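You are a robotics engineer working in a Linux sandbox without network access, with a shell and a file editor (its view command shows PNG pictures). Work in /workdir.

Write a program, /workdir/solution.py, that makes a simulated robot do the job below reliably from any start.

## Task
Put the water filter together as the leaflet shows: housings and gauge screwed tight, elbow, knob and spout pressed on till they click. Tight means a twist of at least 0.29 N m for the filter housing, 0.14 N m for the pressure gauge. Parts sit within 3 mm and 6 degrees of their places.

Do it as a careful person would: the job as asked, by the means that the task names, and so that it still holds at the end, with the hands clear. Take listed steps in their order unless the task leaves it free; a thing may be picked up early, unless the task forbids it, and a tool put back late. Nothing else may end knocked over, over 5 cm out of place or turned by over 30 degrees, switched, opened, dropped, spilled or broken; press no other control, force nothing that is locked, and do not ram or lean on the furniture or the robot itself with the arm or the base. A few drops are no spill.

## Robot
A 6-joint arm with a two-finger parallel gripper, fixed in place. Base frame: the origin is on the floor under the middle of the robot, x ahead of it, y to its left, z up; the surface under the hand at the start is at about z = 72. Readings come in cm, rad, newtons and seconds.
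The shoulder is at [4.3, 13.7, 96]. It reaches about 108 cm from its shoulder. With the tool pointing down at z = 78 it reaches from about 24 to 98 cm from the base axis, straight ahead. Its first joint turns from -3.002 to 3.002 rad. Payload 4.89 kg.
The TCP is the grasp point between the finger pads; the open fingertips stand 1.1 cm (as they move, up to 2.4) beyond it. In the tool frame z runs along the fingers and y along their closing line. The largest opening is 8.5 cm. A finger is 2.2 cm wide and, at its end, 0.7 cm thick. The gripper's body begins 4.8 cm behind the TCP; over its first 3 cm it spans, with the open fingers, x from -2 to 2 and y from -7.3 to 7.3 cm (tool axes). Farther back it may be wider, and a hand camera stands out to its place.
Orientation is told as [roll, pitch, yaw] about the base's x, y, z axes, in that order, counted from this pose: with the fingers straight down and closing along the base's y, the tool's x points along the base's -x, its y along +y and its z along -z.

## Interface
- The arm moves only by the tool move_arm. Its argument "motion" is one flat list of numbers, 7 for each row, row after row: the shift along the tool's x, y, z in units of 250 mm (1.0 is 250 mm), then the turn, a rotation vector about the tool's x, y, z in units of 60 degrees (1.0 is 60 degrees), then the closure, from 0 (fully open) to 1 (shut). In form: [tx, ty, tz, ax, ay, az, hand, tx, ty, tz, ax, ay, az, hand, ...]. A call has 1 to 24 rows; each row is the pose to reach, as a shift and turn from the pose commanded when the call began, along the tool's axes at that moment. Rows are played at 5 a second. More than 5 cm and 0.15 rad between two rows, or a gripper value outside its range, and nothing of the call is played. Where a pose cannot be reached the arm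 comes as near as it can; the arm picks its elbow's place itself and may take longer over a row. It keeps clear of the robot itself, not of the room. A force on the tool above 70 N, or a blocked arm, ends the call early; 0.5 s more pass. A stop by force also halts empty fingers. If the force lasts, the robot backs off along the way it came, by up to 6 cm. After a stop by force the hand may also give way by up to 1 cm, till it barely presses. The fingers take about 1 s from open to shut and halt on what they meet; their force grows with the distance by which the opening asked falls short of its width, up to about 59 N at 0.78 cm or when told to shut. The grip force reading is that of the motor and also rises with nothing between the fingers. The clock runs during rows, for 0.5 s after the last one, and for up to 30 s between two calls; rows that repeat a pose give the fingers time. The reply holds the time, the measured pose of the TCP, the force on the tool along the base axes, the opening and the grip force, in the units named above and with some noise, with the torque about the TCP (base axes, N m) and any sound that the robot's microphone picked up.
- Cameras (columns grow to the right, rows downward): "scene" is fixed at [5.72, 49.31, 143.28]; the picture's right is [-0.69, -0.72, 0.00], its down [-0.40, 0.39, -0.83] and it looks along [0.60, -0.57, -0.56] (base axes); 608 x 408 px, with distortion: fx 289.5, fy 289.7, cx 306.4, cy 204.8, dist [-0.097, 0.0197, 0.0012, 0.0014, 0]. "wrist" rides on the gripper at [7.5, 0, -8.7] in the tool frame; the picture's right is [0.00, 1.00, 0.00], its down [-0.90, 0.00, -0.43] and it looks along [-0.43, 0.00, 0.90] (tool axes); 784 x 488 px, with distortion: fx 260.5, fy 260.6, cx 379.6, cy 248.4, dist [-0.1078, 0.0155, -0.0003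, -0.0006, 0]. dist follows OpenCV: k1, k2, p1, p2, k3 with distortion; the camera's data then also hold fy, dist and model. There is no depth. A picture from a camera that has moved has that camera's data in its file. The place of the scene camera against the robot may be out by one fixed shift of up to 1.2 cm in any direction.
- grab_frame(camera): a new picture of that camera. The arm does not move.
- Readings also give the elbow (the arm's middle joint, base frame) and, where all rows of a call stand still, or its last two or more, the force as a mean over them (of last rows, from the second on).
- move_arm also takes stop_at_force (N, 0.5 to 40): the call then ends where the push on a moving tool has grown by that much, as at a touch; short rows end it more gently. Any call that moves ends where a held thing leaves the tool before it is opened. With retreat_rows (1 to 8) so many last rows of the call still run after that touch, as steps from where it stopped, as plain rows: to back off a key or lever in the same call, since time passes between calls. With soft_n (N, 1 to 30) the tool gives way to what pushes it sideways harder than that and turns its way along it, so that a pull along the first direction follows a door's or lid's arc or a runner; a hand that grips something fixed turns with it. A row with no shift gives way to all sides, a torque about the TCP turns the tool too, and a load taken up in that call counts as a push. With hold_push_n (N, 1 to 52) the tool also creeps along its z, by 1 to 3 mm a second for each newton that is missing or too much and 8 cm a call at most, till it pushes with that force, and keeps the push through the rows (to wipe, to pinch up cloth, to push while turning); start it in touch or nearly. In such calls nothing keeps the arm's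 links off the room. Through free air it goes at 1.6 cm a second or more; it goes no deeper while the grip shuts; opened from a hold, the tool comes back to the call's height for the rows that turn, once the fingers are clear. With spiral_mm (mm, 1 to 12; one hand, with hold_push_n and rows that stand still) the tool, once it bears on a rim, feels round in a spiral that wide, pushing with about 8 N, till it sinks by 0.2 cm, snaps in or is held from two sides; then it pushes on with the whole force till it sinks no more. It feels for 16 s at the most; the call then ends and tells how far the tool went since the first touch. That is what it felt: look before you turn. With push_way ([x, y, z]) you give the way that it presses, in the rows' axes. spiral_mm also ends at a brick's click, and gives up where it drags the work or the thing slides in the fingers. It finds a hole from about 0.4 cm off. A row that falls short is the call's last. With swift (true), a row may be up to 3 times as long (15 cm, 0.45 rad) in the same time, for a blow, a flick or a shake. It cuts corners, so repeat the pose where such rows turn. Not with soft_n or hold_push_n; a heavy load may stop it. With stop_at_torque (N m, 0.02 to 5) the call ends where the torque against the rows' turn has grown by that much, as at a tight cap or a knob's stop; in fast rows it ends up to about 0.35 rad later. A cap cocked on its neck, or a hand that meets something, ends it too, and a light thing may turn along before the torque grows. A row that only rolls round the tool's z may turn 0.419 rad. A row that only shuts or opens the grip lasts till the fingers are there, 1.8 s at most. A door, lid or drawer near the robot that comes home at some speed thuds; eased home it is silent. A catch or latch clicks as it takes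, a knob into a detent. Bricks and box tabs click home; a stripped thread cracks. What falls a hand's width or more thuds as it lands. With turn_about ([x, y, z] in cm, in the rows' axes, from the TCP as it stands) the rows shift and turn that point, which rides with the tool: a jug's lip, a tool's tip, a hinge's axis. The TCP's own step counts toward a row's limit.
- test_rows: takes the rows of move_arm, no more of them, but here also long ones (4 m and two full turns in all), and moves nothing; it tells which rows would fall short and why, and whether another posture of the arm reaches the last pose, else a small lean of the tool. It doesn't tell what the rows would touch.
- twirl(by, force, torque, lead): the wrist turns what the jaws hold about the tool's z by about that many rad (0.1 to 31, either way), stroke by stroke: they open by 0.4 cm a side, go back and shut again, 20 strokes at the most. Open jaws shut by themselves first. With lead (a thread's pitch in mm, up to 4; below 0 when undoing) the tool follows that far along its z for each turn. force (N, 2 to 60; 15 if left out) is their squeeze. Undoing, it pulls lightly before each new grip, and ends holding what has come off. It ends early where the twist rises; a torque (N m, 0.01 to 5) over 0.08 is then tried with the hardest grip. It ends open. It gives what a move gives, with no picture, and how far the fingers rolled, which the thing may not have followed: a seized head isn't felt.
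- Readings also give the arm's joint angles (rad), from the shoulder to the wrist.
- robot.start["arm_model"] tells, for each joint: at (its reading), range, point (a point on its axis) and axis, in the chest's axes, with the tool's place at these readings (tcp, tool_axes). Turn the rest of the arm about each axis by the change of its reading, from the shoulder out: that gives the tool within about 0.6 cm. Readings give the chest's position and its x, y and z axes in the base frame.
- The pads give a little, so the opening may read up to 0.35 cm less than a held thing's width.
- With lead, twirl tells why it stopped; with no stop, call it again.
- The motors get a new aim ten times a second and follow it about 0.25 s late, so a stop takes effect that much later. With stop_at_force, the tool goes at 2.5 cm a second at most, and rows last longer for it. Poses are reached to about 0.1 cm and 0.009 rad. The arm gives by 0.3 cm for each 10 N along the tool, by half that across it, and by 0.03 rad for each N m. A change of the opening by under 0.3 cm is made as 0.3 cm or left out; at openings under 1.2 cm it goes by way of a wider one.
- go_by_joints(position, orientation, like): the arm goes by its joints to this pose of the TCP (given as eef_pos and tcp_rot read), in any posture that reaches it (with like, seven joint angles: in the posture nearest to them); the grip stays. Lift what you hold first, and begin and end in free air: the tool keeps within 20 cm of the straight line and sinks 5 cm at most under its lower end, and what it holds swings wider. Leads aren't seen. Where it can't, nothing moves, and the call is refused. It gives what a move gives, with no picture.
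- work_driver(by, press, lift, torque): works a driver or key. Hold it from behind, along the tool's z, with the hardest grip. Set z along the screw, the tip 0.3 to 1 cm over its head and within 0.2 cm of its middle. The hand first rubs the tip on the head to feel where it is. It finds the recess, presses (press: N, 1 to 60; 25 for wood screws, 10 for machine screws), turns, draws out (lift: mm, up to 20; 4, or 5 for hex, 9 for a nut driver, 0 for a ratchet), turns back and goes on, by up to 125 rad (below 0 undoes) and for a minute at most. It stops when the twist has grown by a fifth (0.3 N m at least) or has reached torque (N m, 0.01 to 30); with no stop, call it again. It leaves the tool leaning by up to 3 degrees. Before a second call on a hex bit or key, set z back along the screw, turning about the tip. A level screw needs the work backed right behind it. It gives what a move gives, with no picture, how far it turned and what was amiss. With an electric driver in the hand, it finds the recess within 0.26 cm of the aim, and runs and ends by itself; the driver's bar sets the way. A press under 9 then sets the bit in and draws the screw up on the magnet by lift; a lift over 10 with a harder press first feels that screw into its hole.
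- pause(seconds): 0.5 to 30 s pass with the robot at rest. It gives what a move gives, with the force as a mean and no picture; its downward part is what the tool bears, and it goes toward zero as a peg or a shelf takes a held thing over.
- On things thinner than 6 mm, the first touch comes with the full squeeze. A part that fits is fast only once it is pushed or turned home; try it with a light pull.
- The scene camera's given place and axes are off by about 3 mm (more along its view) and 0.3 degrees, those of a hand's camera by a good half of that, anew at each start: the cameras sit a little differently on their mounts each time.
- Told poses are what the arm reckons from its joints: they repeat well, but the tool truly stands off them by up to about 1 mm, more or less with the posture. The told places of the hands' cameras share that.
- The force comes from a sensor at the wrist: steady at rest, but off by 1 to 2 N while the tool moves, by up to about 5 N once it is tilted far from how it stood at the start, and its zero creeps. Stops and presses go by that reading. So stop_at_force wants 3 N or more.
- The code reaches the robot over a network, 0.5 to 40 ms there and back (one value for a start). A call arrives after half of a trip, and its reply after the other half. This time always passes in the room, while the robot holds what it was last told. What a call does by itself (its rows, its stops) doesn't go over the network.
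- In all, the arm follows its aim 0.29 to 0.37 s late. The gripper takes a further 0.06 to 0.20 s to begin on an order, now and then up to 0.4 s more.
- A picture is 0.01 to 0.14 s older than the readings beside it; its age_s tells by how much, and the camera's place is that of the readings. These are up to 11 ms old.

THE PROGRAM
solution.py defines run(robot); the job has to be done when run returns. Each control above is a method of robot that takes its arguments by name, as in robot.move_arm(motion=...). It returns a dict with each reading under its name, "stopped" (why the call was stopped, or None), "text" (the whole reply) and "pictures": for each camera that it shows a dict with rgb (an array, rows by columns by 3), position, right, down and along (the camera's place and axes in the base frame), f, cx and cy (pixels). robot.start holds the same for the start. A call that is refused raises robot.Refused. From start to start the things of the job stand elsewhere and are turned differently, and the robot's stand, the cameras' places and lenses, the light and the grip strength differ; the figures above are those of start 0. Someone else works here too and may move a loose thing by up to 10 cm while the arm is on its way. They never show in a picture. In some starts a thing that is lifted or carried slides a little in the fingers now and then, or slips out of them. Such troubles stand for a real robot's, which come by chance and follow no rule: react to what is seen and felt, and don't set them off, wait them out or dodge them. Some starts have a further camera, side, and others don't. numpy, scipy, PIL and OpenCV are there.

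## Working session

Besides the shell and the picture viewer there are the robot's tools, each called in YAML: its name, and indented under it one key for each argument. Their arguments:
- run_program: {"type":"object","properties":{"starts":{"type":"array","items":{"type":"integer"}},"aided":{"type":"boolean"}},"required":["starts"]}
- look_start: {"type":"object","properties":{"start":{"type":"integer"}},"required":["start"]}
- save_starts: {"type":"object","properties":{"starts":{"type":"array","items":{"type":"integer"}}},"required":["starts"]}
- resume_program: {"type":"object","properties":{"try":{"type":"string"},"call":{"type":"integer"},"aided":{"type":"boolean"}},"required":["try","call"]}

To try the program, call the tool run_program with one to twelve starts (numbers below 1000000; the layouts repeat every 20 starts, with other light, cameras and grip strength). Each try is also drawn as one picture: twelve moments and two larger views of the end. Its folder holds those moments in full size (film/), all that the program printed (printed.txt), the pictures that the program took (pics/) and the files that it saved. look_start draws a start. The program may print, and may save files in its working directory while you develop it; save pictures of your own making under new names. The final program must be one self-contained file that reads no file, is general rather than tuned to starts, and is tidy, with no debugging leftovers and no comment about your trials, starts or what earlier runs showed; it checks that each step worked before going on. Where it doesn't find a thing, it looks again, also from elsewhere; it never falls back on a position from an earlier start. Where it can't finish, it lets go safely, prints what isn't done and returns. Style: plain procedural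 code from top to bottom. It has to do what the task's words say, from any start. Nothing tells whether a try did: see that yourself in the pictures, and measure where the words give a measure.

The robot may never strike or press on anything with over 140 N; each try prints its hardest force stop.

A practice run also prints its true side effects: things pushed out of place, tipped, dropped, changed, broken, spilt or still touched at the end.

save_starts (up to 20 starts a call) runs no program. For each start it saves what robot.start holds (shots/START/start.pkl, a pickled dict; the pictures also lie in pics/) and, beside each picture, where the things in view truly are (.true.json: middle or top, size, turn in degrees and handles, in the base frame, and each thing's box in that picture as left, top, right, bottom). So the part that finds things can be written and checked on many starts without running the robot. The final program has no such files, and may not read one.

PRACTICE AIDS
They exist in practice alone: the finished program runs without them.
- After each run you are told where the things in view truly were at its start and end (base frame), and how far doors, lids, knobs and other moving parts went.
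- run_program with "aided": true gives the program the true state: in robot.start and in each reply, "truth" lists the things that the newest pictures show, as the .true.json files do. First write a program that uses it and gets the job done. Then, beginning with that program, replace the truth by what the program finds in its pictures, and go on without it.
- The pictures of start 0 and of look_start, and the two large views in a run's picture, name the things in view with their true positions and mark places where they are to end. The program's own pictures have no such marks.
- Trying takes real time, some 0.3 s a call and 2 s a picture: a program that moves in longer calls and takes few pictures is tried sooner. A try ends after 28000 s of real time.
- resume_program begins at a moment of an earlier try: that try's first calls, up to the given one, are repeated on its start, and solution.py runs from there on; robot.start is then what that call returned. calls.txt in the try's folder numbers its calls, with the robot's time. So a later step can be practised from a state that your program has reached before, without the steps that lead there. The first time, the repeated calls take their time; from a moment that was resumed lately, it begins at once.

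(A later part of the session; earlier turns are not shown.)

```bash
cd /workdir && ls && cat build.sh && wc -l src/*.py && cat src/a_geometry.py src/b_arm.py
```

```text
__pycache__
all_truth.txt
base_geo.py
build.sh
cam.py
data.py
dev.py
fit0.py
lib0.py
lib1.py
mount2.npy
pics
r5.sh
runs
sheet.py
shots
sol.py
solution.py
src
start0
t1.py
t2.py
t3.py
t4.py
t5.py
t6.py
v
#!/bin/sh
cat /workdir/src/[a-z]_*.py > /workdir/sol.py
  167 src/a_geometry.py
   60 src/b_arm.py
  262 src/c_vision.py
  234 src/d_find.py
  723 total
"""Puts the water filter together. Lengths are in cm, angles in rad, poses are 4 x 4 matrices."""
from functools import lru_cache
from itertools import product
from types import SimpleNamespace

import cv2
import numpy as np
from scipy.ndimage import gaussian_filter1d, map_coordinates
from scipy.spatial.transform import Rotation

# ---------------------------------------------------------------- geometry

X, Y, Z = np.eye(3)
DEG = np.pi / 180


def shift(x=0.0, y=0.0, z=0.0):
    pose = np.eye(4)
    pose[:3, 3] = x, y, z
    return pose


def turn(vector):
    pose = np.eye(4)
    pose[:3, :3] = Rotation.from_rotvec(vector).as_matrix()
    return pose


def about(point, vector):
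    return shift(*point) @ turn(vector) @ shift(*-np.asarray(point))


def apply(pose, points):
    return np.asarray(points) @ pose[:3, :3].T + pose[:3, 3]


def unit(vectors):
    return vectors / np.maximum(np.linalg.norm(vectors, axis=-1, keepdims=True), 1e-9)


def wrap(angle):
    return (angle + np.pi) % (2 * np.pi) - np.pi


def ramp(value, low, high):
    return np.clip((value - low) / (high - low), 0, 1)


def heading(pose):
    return np.arctan2(pose[1, 0], pose[0, 0])


def grid(*axes):
    return np.stack(np.meshgrid(*axes, indexing="ij"), -1).astype(float)


def circle(count):
    angles = np.arange(count) * 2 * np.pi / count
    return np.c_[np.cos(angles), np.sin(angles), np.zeros(count)]


# A solid is a pose and half sizes: (radius, half length) for a rod, three of them for a block.

def rod(start, end, radius):
    start, end = np.array(start, float), np.array(end, float)
    pose = shift(*(start + end) / 2)
    pose[:3, :3] = Rotation.align_vectors([unit(end - start)], [Z])[0].as_matrix()
    return pose, np.array([radius, np.linalg.norm(end - start) / 2])


def post(radius, foot, top, x=0.0, y=0.0):
    return rod((x, y, foot), (x, y, top), radius)


def block(low, high):
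    low, high = np.array(low, float), np.array(high, float)
    return shift(*(low + high) / 2), (high - low) / 2


def tube(points, radius):
    return [rod(a, b, radius) for a, b in zip(points, points[1:])]


def placed(pose, solids):
    return [(pose @ own, half) for own, half in solids]


def distance(points, solids):
    """Signed distance from each point to the nearest solid."""
    nearest = np.full(points.shape[:-1], 99.0)
    for pose, half in solids:
        x, y, z = np.moveaxis(abs((points - pose[:3, 3]) @ pose[:3, :3]), -1, 0)
        over = [np.hypot(x, y) - half[0]] if len(half) == 2 else [x - half[0], y - half[1]]
        over.append(z - half[-1])
        outside = np.sqrt(sum(np.maximum(gap, 0) ** 2 for gap in over))
        nearest = np.minimum(nearest, outside + np.minimum(np.maximum.reduce(over), 0))
    return nearest


def corners(solid, count=16):
    pose, half = solid
    if len(half) == 3:
        return apply(pose, np.array(list(product((-1, 0, 1), repeat=3))) * half)
    return apply(pose, np.vstack([circle(count) * half[0] + end * half[1] * Z for end in (-1, 0, 1)]))


def outline_points(solids):
    return np.vstack([corners(solid) for solid in solids])


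# ---------------------------------------------------------------- the things

TABLE = 72.0
TABLE_WIDTH, TABLE_DEPTH = 96.3, 79.0
LEAFLET_WIDTH, LEAFLET_DEPTH, LEAFLET_HEIGHT, LEAFLET_LEAN = 42.0, 19.3, 26.5, 15.0

# The base and the trays are described with x to the back, y to the left and true heights.
NECKS = [(2.7, 8.8), (2.7, 0.0), (2.7, -8.8)]
PORTS = {"elbow": (-4.5, 11.2), "gauge": (-4.5, 4.4), "knob": (-4.5, -4.4), "spout": (-4.5, -11.2)}
BASE_TOP, NECK_TOP, SPIGOT_TOP, FLANGE_TOP, STUD_TOP = 75.5, 77.0, 78.8, 75.8, 76.9
BASE_BODY = [block((-7, -14, TABLE), (7, 14, BASE_TOP))]
BASE_STUDS = [post(0.5, BASE_TOP, STUD_TOP, *port) for port in PORTS.values()]
BASE_NECKS = [post(radius, BASE_TOP, top, *neck) for neck in NECKS
              for radius, top in ((2.25, NECK_TOP), (0.6, SPIGOT_TOP))]
BASE_MARKS = ([post(1.09, BASE_TOP - 0.02, BASE_TOP + 0.05, *port) for port in PORTS.values()]
              + [post(0.278, SPIGOT_TOP, SPIGOT_TOP + 0.02, *neck) for neck in NECKS])
TRAY = [block((-15, -11.5, TABLE), (15, 11.5, 72.6))]
TRAY += [block((x - 0.4, -11.5, TABLE), (x + 0.4, 11.5, 73.5)) for x in (-14.6, 14.6)]
TRAY += [block((-15, y - 0.4, TABLE), (15, y + 0.4, 73.5)) for y in (-11.1, 11.1)]
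TRAY_PEGS = [post(0.5, TABLE, 73.9, x, y) for x, y in ((-1.3, 5.4), (-1.3, -7.6), (-8.3, 5.4))]

# A part has its origin in the middle of its mouth, z along its axis and x toward its outlet.
HOOK = [np.array([2.75 - 2.75 * np.cos(a), 0, 10.5 + 2.75 * np.sin(a)]) for a in np.linspace(0, np.pi, 9)]
RING = [point * 2.65 + 0.25 * Z for point in circle(16)]
CARTRIDGES = ["sediment", "carbon", "softener"]
SHAPES = {
    "seal": tube(RING + RING[:1], 0.25),
    "housing": [post(2.8, 0, 12.9)],
    "gauge": [post(2.0, 1.4, 3.4), post(0.85, 0, 1.4)],
    "knob": [post(1.5, 0, 2.2)],
    "elbow": [post(1.0, 0, 3.2), rod((0, 0, 2.4), (2.0, 0, 2.4), 0.75)],
    "spout": [post(1.1, 0, 2.6)] + tube([2.6 * Z] + HOOK + [HOOK[-1] - 0.8 * Z], 0.5),
    **{kind: [post(1.95, 0, 10.5)] for kind in CARTRIDGES},
}

# What the program knows of the arm and of the room at this moment.
arm = SimpleNamespace()
world = SimpleNamespace()


def solids_of(parts):
    return [solid for part in parts for solid in placed(part.pose, SHAPES[part.kind])]


def middle(kind):
    points = outline_points(SHAPES[kind])
    return (points.min(0) + points.max(0)) / 2


def centre(part):
    return apply(part.pose, middle(part.kind))


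def base_solids():
    return placed(world.base, BASE_BODY + BASE_NECKS + BASE_STUDS)


# ---------------------------------------------------------------- the arm's shape and reach

SHOULDER = np.array([6.0, 0.0, 96.0])
UPPER_ARM, FOREARM, SIDE_OFFSET, WRIST_LINK, WRIST_TO_TCP = 42.5, 39.2, 13.3, 10.0, 24.2
ROLL_LIMIT = 2.98
FULL_OPENING = 8.5
DOWN = np.diag([-1.0, 1.0, -1.0, 1.0])


def tip_depth(opening):
    """How far the fingertips stand beyond the TCP."""
    return 1.1 + 5.7 * (np.sqrt(1 - ((opening / 2 - 0.5) / 5.7) ** 2) - 0.755)


@lru_cache(maxsize=None)
def hand_spheres(opening):
    """Rows of x, y, z and radius in the tool frame: fingers first, then the body and the camera."""
    tip, inner = tip_depth(opening), opening / 2
    finger = [(x, inner + y, tip, 0) for x in (-1.1, 0, 1.1) for y in (0, 0.7)]
    for back, radius in ((0.4, 0.38), (0.95, 0.45), (1.55, 0.54), (2.25, 0.63), (3.0, 0.7)):
        finger += [(x * (1.1 - radius), inner + radius, tip - back, radius) for x in (-1, 0, 1)]
    joint = np.array([inner + 2.3, tip - 4.9])
    knuckle = np.array([5.45 + 0.15 * opening, -6.75 - 0.38 * opening])
    for y, z in [(inner + 1.2, tip - 4.0), *np.linspace(joint, knuckle, 4)]:
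        finger += [(x, y, z, 0.9) for x in (-0.45, 0.45)]
    for y, z in np.linspace((inner + 0.9, tip - 5.2), (1.3, -8.0), 3):
        finger += [(x, y, z, 1.0) for x in (-1, 1)]
    body = [(0, y, z, 2.0) for y in (-1.8, 0, 1.8) for z in (-6.8, -9.2)]
    body += [(x, y, -11.3, 1.0) for x, y, _ in circle(12) * 2.75]
    body += [(0, 0, z, 4.0) for z in (-14.5, -17.5, -21.0, -24.2)]
    body += [(x, y, z, 0.7) for x in (6.8, 9.3) for y in (-0.7, 0.7) for z in (-8.8, -11.1)]
    body += [(8.0, 0, -10.0, 1.6), (5.0, 0, -12.0, 1.3), (-4.4, 0, -9.5, 1.3), (-4.4, 0, -11.7, 1.3)]
    body += [(-5.25, y, z, 0.5) for y in (-0.85, 0.85) for z in (-8.65, -10.6, -12.55)]
    return np.array(finger + [(x, -y, z, r) for x, y, z, r in finger] + body, float)


def posture(poses):
    """Inverse kinematics of the elbow-up posture: reachability, joint angles and spheres on the arm."""
    wrist = poses[:, :3, 3] - WRIST_TO_TCP * poses[:, :3, 2] - SHOULDER
    span = np.maximum(np.hypot(wrist[:, 0], wrist[:, 1]), SIDE_OFFSET + 1)
    pan = np.arctan2(wrist[:, 1], wrist[:, 0]) - np.arcsin(SIDE_OFFSET / span)
    ahead, left = np.c_[np.cos(pan), np.sin(pan), 0 * pan], np.c_[-np.sin(pan), np.cos(pan), 0 * pan]
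    local = np.stack([ahead, left, 0 * ahead + Z], 1) @ (poses @ DOWN)[:, :3, :3]
    pitch, roll = np.arctan2(local[:, 0, 2], local[:, 2, 2]), -np.arctan2(local[:, 1, 0], local[:, 1, 1])
    out = np.sqrt(span ** 2 - SIDE_OFFSET ** 2) - WRIST_LINK * np.cos(pitch)
    rise = wrist[:, 2] + WRIST_LINK * np.sin(pitch)
    bend = np.arccos(np.clip((out ** 2 + rise ** 2 - UPPER_ARM ** 2 - FOREARM ** 2) / (2 * UPPER_ARM * FOREARM), -1, 1))
    lift = np.arctan2(out, rise) - np.arctan2(FOREARM * np.sin(bend), UPPER_ARM + FOREARM * np.cos(bend))
    reachable = (bend > 0.3) & (out > 24) & (abs(roll) < ROLL_LIMIT)
    elbow = SHOULDER + UPPER_ARM * (np.sin(lift)[:, None] * ahead + np.cos(lift)[:, None] * Z)
    joint = SHOULDER + out[:, None] * ahead + rise[:, None] * Z
    links = [elbow + (joint - elbow) * share for share in (0, 0.4, 0.6, 0.8)]
    links += [joint + side * left for side in (-2.0, 2.0, 7.5, SIDE_OFFSET)]
    links.append((joint + SIDE_OFFSET * left + wrist + SHOULDER) / 2)
    return SimpleNamespace(reachable=reachable, pan=pan, bend=bend, roll=roll, links=np.stack(links, 1))


LINK_RADII = np.array([7.0, 4.5, 4.5, 4.5, 4.5, 4.5, 4.5, 4.8, 4.5])
```

```bash
cd /workdir && cat src/c_vision.py
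```

```text
# ---------------------------------------------------------------- pictures

def make_view(camera, tool, opening):
    pose = shift(*camera["position"])
    pose[:3, :3] = np.transpose([camera["right"], camera["down"], camera["along"]])
    rgb = cv2.GaussianBlur(np.asarray(camera["rgb"], np.float32), (0, 0), 0.6)
    lens = np.array([[camera["f"], 0, camera["cx"]], [0, camera["fy"], camera["cy"]], [0, 0, 1]])
    view = SimpleNamespace(told=pose, tool=tool, rgb=rgb, lens=lens, dist=np.array(camera["dist"], float), maps={})
    rows, columns = rgb.shape[:2]
    pixels = grid(np.arange(1.5, rows, 4), np.arange(1.5, columns, 4))[..., ::-1]
    flat = cv2.undistortPointsIter(pixels.reshape(-1, 1, 2), lens, view.dist, None, None, (3, 30, 1e-6))[:, 0]
    rays = unit(np.c_[flat, np.ones(len(flat))])
    spheres = hand_spheres(round(opening, 1))
    spheres = spheres[(spheres[:, 0] < 3) & (spheres[:, 2] > -11)]
    places = apply(np.linalg.inv(camera_pose(view)) @ tool, spheres[:, :3])
    along = rays @ places.T
    margin = np.where(spheres[:, 3] > 0.8, 0.55, 0.25)
    covered = ((along > 0) & ((places ** 2).sum(1) - along ** 2 < (spheres[:, 3] + margin) ** 2)).any(1)
    view.hand = cv2.resize(covered.reshape(pixels.shape[:2]).astype(np.uint8), (columns, rows))
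    view.hand[:3] = view.hand[-3:] = view.hand[:, :3] = view.hand[:, -3:] = 1
    return view


def camera_pose(view):
    return view.told @ world.mount


def pixels_of(view, local):
    """Pixels of points given in the camera's frame; far outside the picture for those out of its field."""
    depth = np.maximum(local[..., 2], 1e-3)
    x, y = local[..., 0] / depth, local[..., 1] / depth
    k1, k2, p1, p2, k3 = view.dist
    square = x * x + y * y
    scale = 1 + square * (k1 + square * (k2 + square * k3))
    bent = np.stack([x * scale + 2 * p1 * x * y + p2 * (square + 2 * x * x),
                     y * scale + p1 * (square + 2 * y * y) + 2 * p2 * x * y], -1)
    bent = np.where(square[..., None] < 5, bent, 2 * unit(np.stack([x, y], -1)))
    return bent * np.diag(view.lens)[:2] + view.lens[:2, 2]


def project(view, points):
    return pixels_of(view, apply(np.linalg.inv(camera_pose(view)), points))


def sample(image, pixels, outside=0.0):
    return map_coordinates(image, [pixels[..., 1], pixels[..., 0]], output=np.float32, order=1, cval=outside)


def seen_values(view, image, points):
    pixels = project(view, points)
    return sample(image, pixels)[sample(view.hand, pixels, 1) == 0]


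def raw_tones(view):
    """Log brightness, redness and blueness of each pixel."""
    red, green, blue = np.moveaxis(np.log(view.rgb + 8), -1, 0)
    return (red + green + blue) / 3, red - green, blue - green


def learn_colour_cast(views):
    """The bare front of the table serves as the grey card."""
    points = grid(np.arange(37, 50), np.arange(-30, 30), [TABLE])
    world.cast = [np.median(np.concatenate([seen_values(view, raw_tones(view)[i], points) for view in views]))
                  for i in (1, 2)]


def tones(view):
    """The raw tones against those of the table."""
    if "tones" not in view.maps:
        light, red, blue = raw_tones(view)
        level = np.percentile(seen_values(view, light, grid(np.arange(35, 100), np.arange(-45, 45), [TABLE])), 45)
        view.maps["tones"] = [light - level] + [cv2.GaussianBlur(tone - cast, (0, 0), 0.8)
                                                for tone, cast in zip((red, blue), world.cast)]
        view.maps["colours"] = np.moveaxis((view.rgb + 8) / np.exp(level + np.insert(world.cast, 1, 0)), -1, 0)
    return view.maps["tones"]


def colours(view):
    """Red, green and blue, scaled so that the table is about 1 in each."""
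    tones(view)
    return view.maps["colours"]


def surroundings(light):
    small = cv2.resize(np.clip(128 + 80 * light, 0, 255).astype(np.uint8), None, fx=0.25, fy=0.25)
    return (cv2.resize(cv2.medianBlur(small, 31), light.shape[::-1]).astype(np.float32) - 128) / 80


def likeness(view, kind):
    """How much each pixel looks like a thing of that kind, from 0 to 1."""
    if kind not in view.maps:
        light, red, blue = tones(view)
        plain = 1 - ramp(np.hypot(red, blue), 0.2, 0.35)
        dark = ramp(-light, 0.4, 0.85) * plain
        white = ramp(light - surroundings(light), 0.0, 0.25) * ramp(blue - red, -0.12, -0.04) * ramp(red, -0.1, -0.05)
        if kind == "knob":
            image = ramp(red + 0.7 * blue, 0.25, 0.6)
        elif kind == "softener":
            image = ramp(-blue - 0.5 * red, 0.25, 0.55)
        elif kind == "elbow":
            image = ramp(blue - red, 0.35, 0.75)
        elif kind == "housing":
            image = ramp(-red, 0.015, 0.085) * (1 - ramp(blue - red, 0.45, 0.7))
        elif kind == "tray":
            image = ramp(red - blue + 0.2 * light, -0.05, 0.2) * plain
        elif kind in ("seal", "carbon", "dark"):
            image = dark
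        elif kind in ("sediment", "white"):
            image = white
        elif kind == "gauge":
            image = np.maximum(dark, white)
        else:
            smooth = cv2.GaussianBlur(light, (0, 0), 0.7)
            slope = np.hypot(*np.gradient(smooth))
            image = ramp(cv2.GaussianBlur(slope, (0, 0), 1.2), 0.008, 0.05)
        view.maps[kind] = image.astype(np.float32)
    return view.maps[kind]


def blind_mask(view, solids, margin=2):
    """Pixels that show the hand or one of these solids."""
    mask = np.zeros_like(view.hand)
    for solid in solids:
        cv2.fillConvexPoly(mask, cv2.convexHull(project(view, corners(solid)).round().astype(np.int32)), 1)
    return cv2.dilate(mask, np.ones((2 * margin + 1,) * 2, np.uint8)) | view.hand


def fuse(views, images, masks, points, doubt=0.3):
    """Mean of what the views show at these points in space, and how many views see each of them."""
    total = count = 0
    for view, image, mask in zip(views, images, masks):
        pixels = project(view, points).astype(np.float32)
        free = 1.0 - cv2.remap(mask, pixels, None, cv2.INTER_NEAREST, borderValue=1)
        total = total + free * cv2.remap(image, pixels, None, cv2.INTER_LINEAR)
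        count = count + free
    return (total / (count + doubt)).astype(np.float32), count


# ---------------------------------------------------------------- fitting shapes to edges

def silhouette(solids, eye):
    """Points on the outlines of rods as seen from the eye: places, tangents and the middles of their rods."""
    found = []
    for pose, (radius, half) in solids:
        x, y, z = apply(np.linalg.inv(pose), eye)
        if radius < 0.55 and half > 0.1:
            rims = np.zeros((0, 3))
        else:
            rims = circle(int(12 + 10 * radius))
        for end in (-1, 1):
            edge = rims[(rims @ (x, y, 0) > radius) != (end * z > half)]
            found.append((pose, edge * radius + end * half * Z, np.cross(Z, edge)))
        if np.hypot(x, y) > radius:
            count = int(half / 0.25) + 1
            heights = (np.arange(count) + 0.5) * 2 * half / count - half
            for angle in np.arctan2(y, x) + np.array([-1, 1]) * np.arccos(radius / np.hypot(x, y)):
                side = radius * np.array([np.cos(angle), np.sin(angle), 0])
                found.append((pose, side + heights[:, None] * Z, np.tile(Z, (count, 1))))
    return (np.vstack([apply(pose, points) for pose, points, _ in found]),
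            np.vstack([tangents @ pose[:3, :3].T for pose, _, tangents in found]),
            np.vstack([np.tile(pose[:3, 3], (len(points), 1)) for pose, points, _ in found]))


def outer_edge(view, solids, mask):
    """The stretches of the solids' outline that stand against the background: places, pixels and normals."""
    points, tangents, middles = silhouette(solids, camera_pose(view)[:3, 3])
    pixels = project(view, points)
    normals = unit(project(view, points + 0.01 * tangents) - pixels)[:, ::-1] * (1, -1)
    normals *= np.sign(((pixels - project(view, middles)) * normals).sum(1))[:, None]
    keep = (sample(mask, pixels, 1) == 0) & (sample(mask, pixels + 2 * normals, 1) == 0)
    if len(solids) > 1:
        own = np.zeros_like(mask)
        for solid in solids:
            hull = cv2.convexHull((project(view, corners(solid)) * 16).astype(np.int32))
            cv2.fillConvexPoly(own, hull, 1, shift=4)
        keep &= sample(own, pixels + 2.5 * normals) < 0.5
    return points[keep], pixels[keep], normals[keep]


def find_edges(view, mix, pixels, normals, reach):
    """Offset in pixels to the best edge within reach along each normal, and its weight.

    mix weighs red, green and blue into what falls off outward at the edge; None takes any contrast.
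    """
    steps, spacing = np.linspace(-reach - 2, reach + 2, 41, retstep=True)
    line = pixels[:, None] + steps[None, :, None] * normals[:, None]
    slopes = np.stack([gaussian_filter1d(sample(colour, line), 0.8 / spacing, order=1) / spacing
                       for colour in colours(view)], -1)
    strength = np.linalg.norm(slopes, axis=-1) if mix is None else -slopes @ mix
    rated = np.sqrt(np.maximum(strength, 0)) * (1 - 0.5 * (steps / reach) ** 2)
    best = np.where(abs(steps) <= reach, rated, -9).argmax(1)
    before, peak, after = (strength[np.arange(len(best)), best + i] for i in (-1, 0, 1))
    between = np.clip(0.5 * (before - after) / np.minimum(before - 2 * peak + after, -1e-6), -2, 2)
    return steps[best] + between * spacing, ramp(peak, 0.012, 0.06)


def faces(view, solid):
    """Whether the solid shows; a thin disc is a mark that shows only from its front."""
    pose, half = solid
    return half[-1] > 0.1 or unit(camera_pose(view)[:3, 3] - pose[:3, 3]) @ pose[:3, 2] > 0.25


def fit_shape(cues, pose, views, masks, spread, reach, axes=np.eye(3), calibrate=False):
    """Moves the pose till the outlines lie on edges in all views; returns it and the share of them borne out.

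    A cue is a list of solids and the colour mix of their edge. spread tells how far the pose may be off:
    three shifts and three turns, in the given axes. With calibrate the camera's seat is corrected as well.
    """
    own_pivot = outline_points(cues[0][0]).mean(0)
    stiffness = 1 / np.r_[spread, [0.5, 0.5, 0.5, 0.005, 0.005, 0.005] if calibrate else [1e-6] * 6] ** 2
    moved, support = np.zeros(12), 0.0
    for share in (1, 1, 0.6, 0.4, 0.2, 0, 0):
        pivot, found = apply(pose, own_pivot), []
        for (view, mask), (solids, mix) in product(zip(views, masks), cues):
            solids = [solid for solid in placed(pose, solids) if faces(view, solid)]
            points, pixels, normals = outer_edge(view, solids, mask) if solids else ([], [], [])
            if len(points) < 5:
                continue
            to_camera = np.linalg.inv(camera_pose(view))
            local = apply(to_camera, points)
            scale = view.lens[0, 0] / np.linalg.norm(local, axis=1).mean()
            span = max(share * reach * scale, 1.5 + 0.05 * scale)
            miss, weight = find_edges(view, mix, pixels, normals, span)
            pull = np.stack([((pixels_of(view, local + 0.01 * axis) - pixels) * normals).sum(1) * 100
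                             for axis in (X, Y, Z)], 1)
            true_pull = pull @ to_camera[:3, :3]
            rows = np.c_[true_pull @ axes, np.cross(points - pivot, true_pull) @ axes, -pull, -np.cross(local, pull)]
            hits = weight * np.exp(-0.5 * (miss / (0.4 + 0.04 * scale)) ** 2)
            found.append((rows / span, miss / span, weight, hits))
        if not found:
            return pose, 0.0
        rows, misses, weights, hits = (np.concatenate(item) for item in zip(*found))
        step = np.zeros(12)
        for width in (1, 0.5, 0.3, 0.3):
            trust = weights / (1 + ((misses - rows @ step) / width) ** 2) * (8 if calibrate else 400 / (len(rows) + 50))
            step = np.linalg.solve((rows.T * trust) @ rows + np.diag(stiffness),
                                   (rows.T * trust) @ misses - stiffness * moved)
        moved += step
        pose = shift(*axes @ step[:3]) @ about(pivot, axes @ step[3:6]) @ pose
        if calibrate:
            world.mount = world.mount @ shift(*step[6:9]) @ turn(step[9:])
        support = hits.sum() / (len(hits) + 10)
    return pose, support


def agreement(patches, pose, views, masks):
    """How well the solids, painted in their looks one over the other, match the pictures, against what is around."""
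    inside, around = [], []
    for view, mask in zip(views, masks):
        labels = np.zeros_like(mask)
        for label, (solids, _) in enumerate(patches, 1):
            for solid in placed(pose, solids):
                if faces(view, solid):
                    hull = cv2.convexHull((project(view, corners(solid)) * 16).astype(np.int32))
                    cv2.fillConvexPoly(labels, hull, label, shift=4)
        band = cv2.dilate(labels, np.ones((9, 9), np.uint8)) & ~cv2.dilate(labels, np.ones((3, 3), np.uint8))
        around.append(likeness(view, patches[0][1])[(band > 0) & (labels == 0) & (mask == 0)])
        inside += [likeness(view, look)[(labels == label) & (mask == 0)] for label, (_, look) in enumerate(patches, 1)]
    inside, around = np.concatenate(inside), np.concatenate(around)
    return inside.sum() / (len(inside) + 30) - around.sum() / (len(around) + 30)
```

```bash
cd /workdir && cat src/d_find.py && cat dev.py data.py t5.py r5.sh t6.py t4.py
```

```text
# ---------------------------------------------------------------- finding things

CELL = 0.4
UPRIGHT, FLIPPED, LYING = np.eye(4), turn(np.pi * X), turn(np.pi / 2 * X)
RESTS = {
    "seal": [UPRIGHT],
    "housing": [UPRIGHT, LYING],
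    "gauge": [UPRIGHT, turn(55 * DEG * X), LYING, FLIPPED],
    "knob": [UPRIGHT, LYING],
    "elbow": [LYING, LYING.T, UPRIGHT, FLIPPED, turn(65 * DEG * Y)],
    "spout": [LYING, LYING.T],
    **{kind: [UPRIGHT, LYING] for kind in CARTRIDGES},
}
FINDING_ORDER = ["softener", "knob", "elbow", "housing", "carbon", "seal", "sediment", "gauge", "spout"]
KEYED = ("elbow", "spout")
DARK, LIGHT = np.array([0, -1.0, 0]), np.array([0, 1.0, 0])
DIAL = [post(1.75, 3.38, 3.4)]
BORES = [post(0.7, 10.48, 10.5), post(0.7, 0.02, 0)]
CUES = {
    "seal": [(SHAPES["seal"], DARK)],
    "housing": [([post(2.7, 0, 12.8)], np.array([-3.5, 2.8, 0.7]))],
    "gauge": [(SHAPES["gauge"][:1], DARK), (DIAL, LIGHT)],
    "knob": [(SHAPES["knob"], np.array([1.0, -1, 0]))],
    "elbow": [(SHAPES["elbow"], np.array([-1.0, 0, 1]))],
    "spout": [(SHAPES["spout"], None)],
    "sediment": [(SHAPES["sediment"], None), (BORES, DARK)],
    "carbon": [(SHAPES["carbon"], DARK)],
    "softener": [(SHAPES["softener"], np.array([1.0, 0, -1])), (BORES, DARK)],
}
PATCHES = {kind: [(solids, kind)] for kind, solids in SHAPES.items()}
PATCHES["gauge"] = [(SHAPES["gauge"][:1], "dark"), (DIAL, "white")]


def layer(low, high, height):
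    return grid(np.arange(low[0], high[0], CELL), np.arange(low[1], high[1], CELL), [height])[:, :, 0]


def stencil(solids, height, border=1.2):
    """A pattern that answers to the solids' cross-section standing out from what lies around it."""
    reach = (np.ceil((abs(outline_points(solids)[:, :2]).max() + border) / CELL) + 0.01) * CELL
    gap = distance(layer((-reach, -reach), (reach, reach), height), solids)
    inside, around = ramp(-gap, -0.15, 0.15), 1.0 * ((gap > 0.35) & (gap < border))
    return (inside / inside.sum() - around / around.sum()).astype(np.float32)


def respond(image, pattern):
    return cv2.filter2D(image, -1, pattern, borderType=cv2.BORDER_CONSTANT)


def best_cell(scores, points):
    index = np.unravel_index(scores.argmax(), scores.shape)
    return scores[index], points[index]


def find_flat(cues, points):
    """Score and pose of a large thing that stands about square to the robot; a cue is an image, solids and a height."""
    best = []
    for yaw in np.arange(-14, 15, 2) * DEG:
        scores = sum(respond(image, stencil(placed(turn(yaw * Z), solids), height)) for image, solids, height in cues)
        score, (x, y, _) = best_cell(scores, points)
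        best.append((score, shift(x, y) @ turn(yaw * Z)))
    return max(best, key=lambda item: item[0])


def find_base(views):
    points, masks = layer((35, -45), (110, 45), BASE_TOP), [view.hand for view in views]
    image, _ = fuse(views, [np.clip(tones(view)[0], -0.6, 0.6) for view in views], masks, points)
    _, pose = find_flat([(image, BASE_BODY, BASE_TOP), (-0.7 * image, BASE_MARKS[:4], BASE_TOP)], points)
    return fit_base(pose, views, masks, 1.0)


def fit_base(pose, views, masks, reach, calibrate=False):
    studs = placed(pose, BASE_STUDS)
    masks = [mask | blind_mask(view, studs, 1) for view, mask in zip(views, masks)]
    return fit_shape([(BASE_MARKS, DARK)], pose, views, masks, [1, 1, 1e-4, 1e-5, 1e-5, 0.1], reach, calibrate=calibrate)


def contrast(views, inner, outer):
    """Colour steps between pairs of points, taken over the views that see both; the first tone keeps its sign."""
    total = count = 0
    for view in views:
        a, b = project(view, inner), project(view, outer)
        free = (sample(view.hand, a, 1) == 0) & (sample(view.hand, b, 1) == 0)
        steps = np.stack([sample(tone, a) - sample(tone, b) for tone in tones(view)], -1)
        total = total + (np.clip(steps * (1, 4, 4), -0.5, 0.5) * free[..., None]).sum(-2)
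        count = count + free.sum(-1)
    return total / (count[..., None] + 5)


def find_room(views):
    """The table stands in a corner of two walls, and the leaflet leans on the back one."""
    base_x, base_y = world.base[:2, 3]
    lefts = base_y + np.arange(28, 60, 0.25)
    edge = grid(base_x + np.arange(-30, 15), lefts, [TABLE])[:, :, 0].swapaxes(0, 1)
    corner = edge - TABLE_WIDTH * Y
    steps = contrast(views, edge - 0.5 * Y, edge + 0.5 * Y)[:, 0] + contrast(views, corner - 1.5 * Y, corner)[:, 0]
    left = lefts[steps.argmax()]

    slope = np.array([LEAFLET_LEAN, 0, LEAFLET_HEIGHT])
    feet = grid(base_x + np.arange(4, 20, 0.25), base_y + np.arange(-10, 20, 0.25), [TABLE])
    line = feet + np.linspace(0.03, 0.6, 14)[:, None] * slope
    steps = sum(contrast(views, line + side * (LEAFLET_WIDTH / 2 - 0.3) * Y,
                         line + side * (LEAFLET_WIDTH / 2 + 0.3) * Y)[..., 0] for side in (-1, 1))
    foot, half = best_cell(steps, feet[:, :, 0])[1], LEAFLET_WIDTH / 2
    face = placed(turn(np.arctan2(LEAFLET_LEAN, LEAFLET_HEIGHT) * Y),
                  [block((-0.2, -half, 0), (0.5, half, np.linalg.norm(slope)))])
    world.leaflet = placed(shift(*foot), face + [block((0, -half, 0), (LEAFLET_DEPTH, half, 0.5))])
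    back = foot[0] + LEAFLET_DEPTH
    world.low, world.high = np.array([back - TABLE_DEPTH, left - TABLE_WIDTH]), np.array([back, left])


def find_trays(views):
    """One tray lies on each side of the base; the right one has pegs."""
    points = layer(world.low - 3, world.high + 3, TABLE + 1.2)
    masks = [blind_mask(view, world.leaflet + base_solids()) for view in views]
    beige, edges = (fuse(views, [likeness(view, kind) for view in views], masks, points)[0] for kind in ("tray", "spout"))
    world.trays = []
    for side, extras in ((1, []), (-1, TRAY_PEGS)):
        on_side = (side * (points[..., 1] - world.base[1, 3]) > 0) & (points[..., 1] > world.low[1] + 1)
        cues = [(beige * on_side, TRAY[:1], TABLE + 0.3), (2 * edges * on_side, TRAY[1:], TABLE + 1.2)]
        score, pose = find_flat(cues, points)
        if score > 0.4:
            world.trays.append(placed(pose, TRAY + extras))


def resting(kind, rest, yaw):
    """Pose of a part that rests this way at height zero, with its middle over the origin."""
    pose = turn(yaw * Z) @ rest @ shift(*-middle(kind))
    return shift(z=-outline_points(placed(pose, SHAPES[kind]))[:, 2].min()) @ pose


@lru_cache(maxsize=None)
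def stencils(kind, rest_index):
    """For each turn of a resting part: its pose and the patterns of its cross-sections by height."""
    rest = RESTS[kind][rest_index]
    alike = kind not in KEYED and abs(rest[2, 2]) > 0.9
    full = 2 * np.pi if kind in KEYED + ("gauge",) else np.pi
    found = []
    for yaw in [0.0] if alike else np.arange(0, full, (6 if kind in ("spout", "housing") else 12) * DEG):
        pose = resting(kind, rest, yaw)
        solids = placed(pose, SHAPES[kind])
        top = outline_points(solids)[:, 2].max()
        heights = np.array([0.15, 0.45, 0.75, 0.97]) * top if top > 8 else [solids[0][0][2, 3]]
        found.append((pose, [(round(height, 1), stencil(solids, height)) for height in heights]))
    return found


def floor_under(points):
    """Height of the table or of a tray's floor below each point."""
    level = points * (1, 1, 0) + (TABLE + 0.3) * Z
    return TABLE + 0.6 * (distance(level, [tray[0] for tray in world.trays]) < -0.3)


def proposals(kind, views, masks, low, high):
    """The likeliest poses of a part of that kind within the bounds, a few for each way it can rest."""
    images = [likeness(view, kind) for view in views]
    points = layer(low - 8, high + 8, TABLE)
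    within = ((points[..., :2] >= low) & (points[..., :2] <= high)).all(-1)
    within &= distance(points, world.leaflet + base_solids()[:1]) > 1
    slices, found = {}, []
    for rest_index, floor in product(range(len(RESTS[kind])), (0.0, 0.6, 1.4) if kind == "seal" else (0.3,)):
        for pose, patterns in stencils(kind, rest_index):
            scores = 0
            for height, pattern in patterns:
                if floor + height not in slices:
                    slices[floor + height] = fuse(views, images, masks, points + (floor + height) * Z)[0]
                scores = scores + respond(slices[floor + height], pattern) / len(patterns)
            score, place = best_cell(scores * within, points)
            place = place + floor * Z if kind == "seal" else place * (1, 1, 0) + floor_under(place) * Z
            found.append((score, rest_index, shift(*place) @ pose))
    found.sort(key=lambda item: -item[0])
    kept = []
    for score, rest_index, pose in found:
        rivals = [other for index, other in kept if index == rest_index]
        if score > max(0.4 * found[0][0], 0.08) and len(rivals) < (3 if kind in KEYED else 2) and not any(
                abs(pose - other)[:3, :3].max() < 0.5 and abs(pose - other)[:3, 3].max() < 3 for other in rivals):
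            kept.append((rest_index, pose))
    return kept


def hiding(view, targets, solids):
    """Those of the solids that stand between the camera and the target points."""
    eye = camera_pose(view)[:3, 3]
    sight = targets + np.arange(1.5, 25, 0.7)[:, None, None] * unit(eye - targets)
    return [solid for solid in solids if distance(sight, [solid]).min() < 0.2]


def masks_for(part, views, others):
    targets = outline_points(solids_of([part]))
    targets = targets[::len(targets) // 24 + 1]
    return [blind_mask(view, hiding(view, targets, others)) for view in views]


def fit_resting(part, views, others, reach):
    """Fits a part that rests somewhere and rates how well it explains the pictures."""
    masks = masks_for(part, views, others)
    level = abs(part.pose[2, 2]) > 0.99
    height, tilt = (0.3, 0.05) if part.kind == "seal" or not level else (0.1, 0.003)
    part.pose, part.support = fit_shape(CUES[part.kind], part.pose, views, masks, [2, 2, height, tilt, tilt, 0.3], reach)
    part.score = agreement(PATCHES[part.kind], part.pose, views, masks)
    return part.support + part.score


def end_tones(part, views, masks):
    """For a part's mouth and its top, the mean tones seen in the middle of that end."""
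    length = outline_points(SHAPES[part.kind])[:, 2].max()
    radius = {"housing": 1.2, "knob": 0.25, "gauge": 1.2}[part.kind]
    found = []
    for height, outward in ((0.0, -1), (length, 1)):
        values = []
        for view, mask in zip(views, masks):
            points = apply(part.pose, circle(12) * radius + height * Z)
            facing = outward * unit(camera_pose(view)[:3, 3] - points[0]) @ part.pose[:3, 2]
            if (abs(facing) if part.kind == "housing" else facing) > 0.25:
                pixels = project(view, points)
                values += list(np.transpose([sample(tone, pixels) for tone in tones(view)])[sample(mask, pixels, 1) == 0])
        found.append(np.median(values, axis=0) if len(values) > 4 else None)
    return found


def find_part(kind, views, others, low, high):
    """The best part of that kind within the bounds that is none of the others, or None."""
    fixed = world.leaflet + base_solids() + solids_of(others)
    clutter = [solid for tray in world.trays for solid in tray[1:]] if kind == "spout" else []
    masks = [blind_mask(view, fixed + clutter, 3) for view in views]
    best = None
    for rest_index, pose in proposals(kind, views, masks, np.maximum(low, world.low), np.minimum(high, world.high)):
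        part = SimpleNamespace(kind=kind, pose=pose)
        part.merit = fit_resting(part, views, fixed, 1.5 if kind == "housing" else 0.8)
        if best is None or part.merit > best.merit:
            best = part
    return best


import sol, numpy as np, cv2, glob
from sol import *
import data, cam
MOUNT_T=np.eye(4); MOUNT_T[:3,3]=[7.5,0,-8.7]
a=unit(np.array([-0.43,0,0.90])); MOUNT_T[:3,:3]=np.c_[Y,np.cross(a,Y),a]
def view_of(c,opening=0.):
    T=shift(*c['position']); T[:3,:3]=np.c_[c['right'],c['down'],c['along']]
    return make_view(c,T@np.linalg.inv(MOUNT_T),opening)
def survey_views(s):
    world.mount=np.eye(4); vs=[view_of(c) for c in data.survey(s)]; learn_colour_cast(vs); return vs
def draw(view,solids,im=None,col=(0,255,0),z=1):
    im=view.rgb.astype(np.uint8).copy() if im is None else im
    p,uv,n=outer_edge(view,solids,view.hand*0)
    for u in uv: cv2.circle(im,tuple(((u+.5)*z-.5).round().astype(int)),0 if z==1 else 1,col,-1)
    return im
def crop(view,P,solids,size=60,z=4):
    u=project(view,P).round().astype(int)
    im=cv2.resize(view.rgb.astype(np.uint8),None,fx=z,fy=z,interpolation=cv2.INTER_CUBIC)
    for s in solids: im=draw(view,s,im,z=z)
    return cv2.getRectSubPix(im,(size*z,size*z),(float(u[0]*z),float(u[1]*z)))
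def sheet(ims,n,f='v/a.png'):
    ims=list(ims); ims+=[ims[0]*0]*(-len(ims)%n)
    cam.save(f,np.vstack([np.hstack(ims[i:i+n]) for i in range(0,len(ims),n)]))
import glob,re,json,numpy as np
from cam import load
def survey(s):
    d=[d for r in('014','015','016') for d in glob.glob(f'runs/{r}_start{s}')][0]
    return [load(f) for f in sorted(glob.glob(d+'/pics/*wrist.png'))[-6:]]
def truth(s):
    T=[];on=False
    for l in open('all_truth.txt'):
        if l.startswith('=='): on=int(l.split()[1])==s; continue
        if on:
            m=re.match(r'\s+(.*?)\s+(\[.*?\]) (\[.*?\]) (\S+) (\S+) (\S+)',l)
            T.append(dict(name=m[1],c=np.array(json.loads(m[2])),yaw=float(m[4]),tilt=float(m[5])))
    if s==3: T.append(dict(name='inlet elbow',c=np.array([93.9,-23.1,72.9]),yaw=-122,tilt=90))
    if s==6:
        for t in T:
            if t['name']=='filter housing' and t['c'][0]<51: t['c']=np.array([53.4,1.4,74.8])
    return T
from dev import *
import time,sys,pickle
NAME={'seal':'housing seal','housing':'filter housing','gauge':'gauge','knob':'knob','elbow':'elbow','spout':'spout','sediment':'sediment','carbon':'carbon','softener':'softener'}
for s in map(int,sys.argv[1:]):
    vs=survey_views(s); T=data.truth(s); vars(world).update(pickle.load(open(f'v/w{s}.pk','rb'))); t=time.time()
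    parts=[]; out=[]; boff=np.r_[world.base[:2,3]-[t for t in T if 'base' in t['name']][0]['c'][:2],0]
    for kind in FINDING_ORDER:
        for i in range(3 if kind in('seal','housing') else 1):
            p=find_part(kind,vs,parts,world.low,world.high)
            if p is None: out.append(kind+' NONE'); continue
            parts.append(p)
            tt=min([t for t in T if NAME[kind] in t['name']],key=lambda t:np.linalg.norm(t['c']-centre(p)))
            e=np.linalg.norm(centre(p)-tt['c']-boff); tilt=np.degrees(np.arccos(p.pose[2,2]))
            if kind in('housing','knob','sediment','carbon','softener'): dt=min(abs(tilt-tt['tilt']),abs(180-tilt-tt['tilt']))
            else: dt=abs(tilt-tt['tilt'])
            bad=e>(.9 if kind in KEYED else .45) or dt>7
            out.append(('**' if bad else '')+'%s %.1f/%.0f %.2f %.2f'%(kind[:4],e,dt,p.score,p.support))
    print(s,'%.0fs'%(time.time()-t),' | '.join(out),flush=True)
    pickle.dump(parts,open(f'v/p{s}.pk','wb'))
export OMP_NUM_THREADS=1; (python3 t5.py $(seq 0 9) > v/o1 2>&1 & python3 t5.py $(seq 10 19) > v/o2 2>&1; wait); cat v/o1 v/o2 > v/o
python3 - <<'F'
import re,collections,numpy as np
st=collections.defaultdict(list)
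for l in open('v/o'):
    if '|' not in l: print(l,end=''); continue
    h=l.split()[:2]; it=l.split(' ',2)[2].strip().split(' | ')
    bad=[i for i in it if '**' in i or 'NONE' in i]
    if bad: print(*h,' | '.join(bad))
    for i in it:
        m=re.match(r'\**(\w+) (\S+)/(\S+) (\S+) (\S+)',i)
        if m: st[m[1]].append([float(x) for x in m.groups()[1:]])
for k,v in st.items(): v=np.array(v); print(k,'med',np.median(v,0).round(2),'min',v[:,2:].min(0),'minsum',v[:,2:].sum(1).min().round(2))
F
from dev import *
import sys,pickle
ims=[]
for a in sys.argv[2:]:
    s,kind,i=a.split(','); s=int(s)
    vs=survey_views(s); vars(world).update(pickle.load(open(f'v/w{s}.pk','rb'))); parts=pickle.load(open(f'v/p{s}.pk','rb'))
    p=[p for p in parts if p.kind.startswith(kind)][int(i)]
    ok=[v for v in vs if sample(v.hand,project(v,centre(p)[None]),1)[0]==0]
    ok.sort(key=lambda v:np.linalg.norm(v.told[:3,3]-centre(p)))
    size=int(sys.argv[1])
    for v in (ok*3)[:3]:
        im=crop(v,centre(p),[solids_of([p])],size,260//size); cv2.putText(im,a,(3,14),0,.5,(255,0,0),1); ims.append(im)
sheet(ims,6)
from dev import *
import time,sys,pickle
for s in map(int,sys.argv[1:]):
    t=time.time(); vs=survey_views(s); T=data.truth(s)
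    world.base,sup=find_base(vs); b=[t for t in T if 'base' in t['name']][0]
    world.base,sup2=fit_base(world.base,vs,[v.hand for v in vs],.5,True)
    find_room(vs); find_trays(vs)
    print(s,'base err',(world.base[:2,3]-b['c'][:2]).round(2),round(heading(world.base)/DEG-90-b['yaw'],1),round(sup,2),round(sup2,2),'mount',world.mount[:3,3].round(2),'room',world.low.round(1),world.high.round(1),'leaf',world.leaflet[0][0][:2,3].round(1),'trays',[(tr[0][0][:2,3].round(1).tolist(),round(heading(tr[0][0])/DEG-90)) for tr in world.trays],round(time.time()-t,1))
    pickle.dump(vars(world),open(f'v/w{s}.pk','wb'))
```

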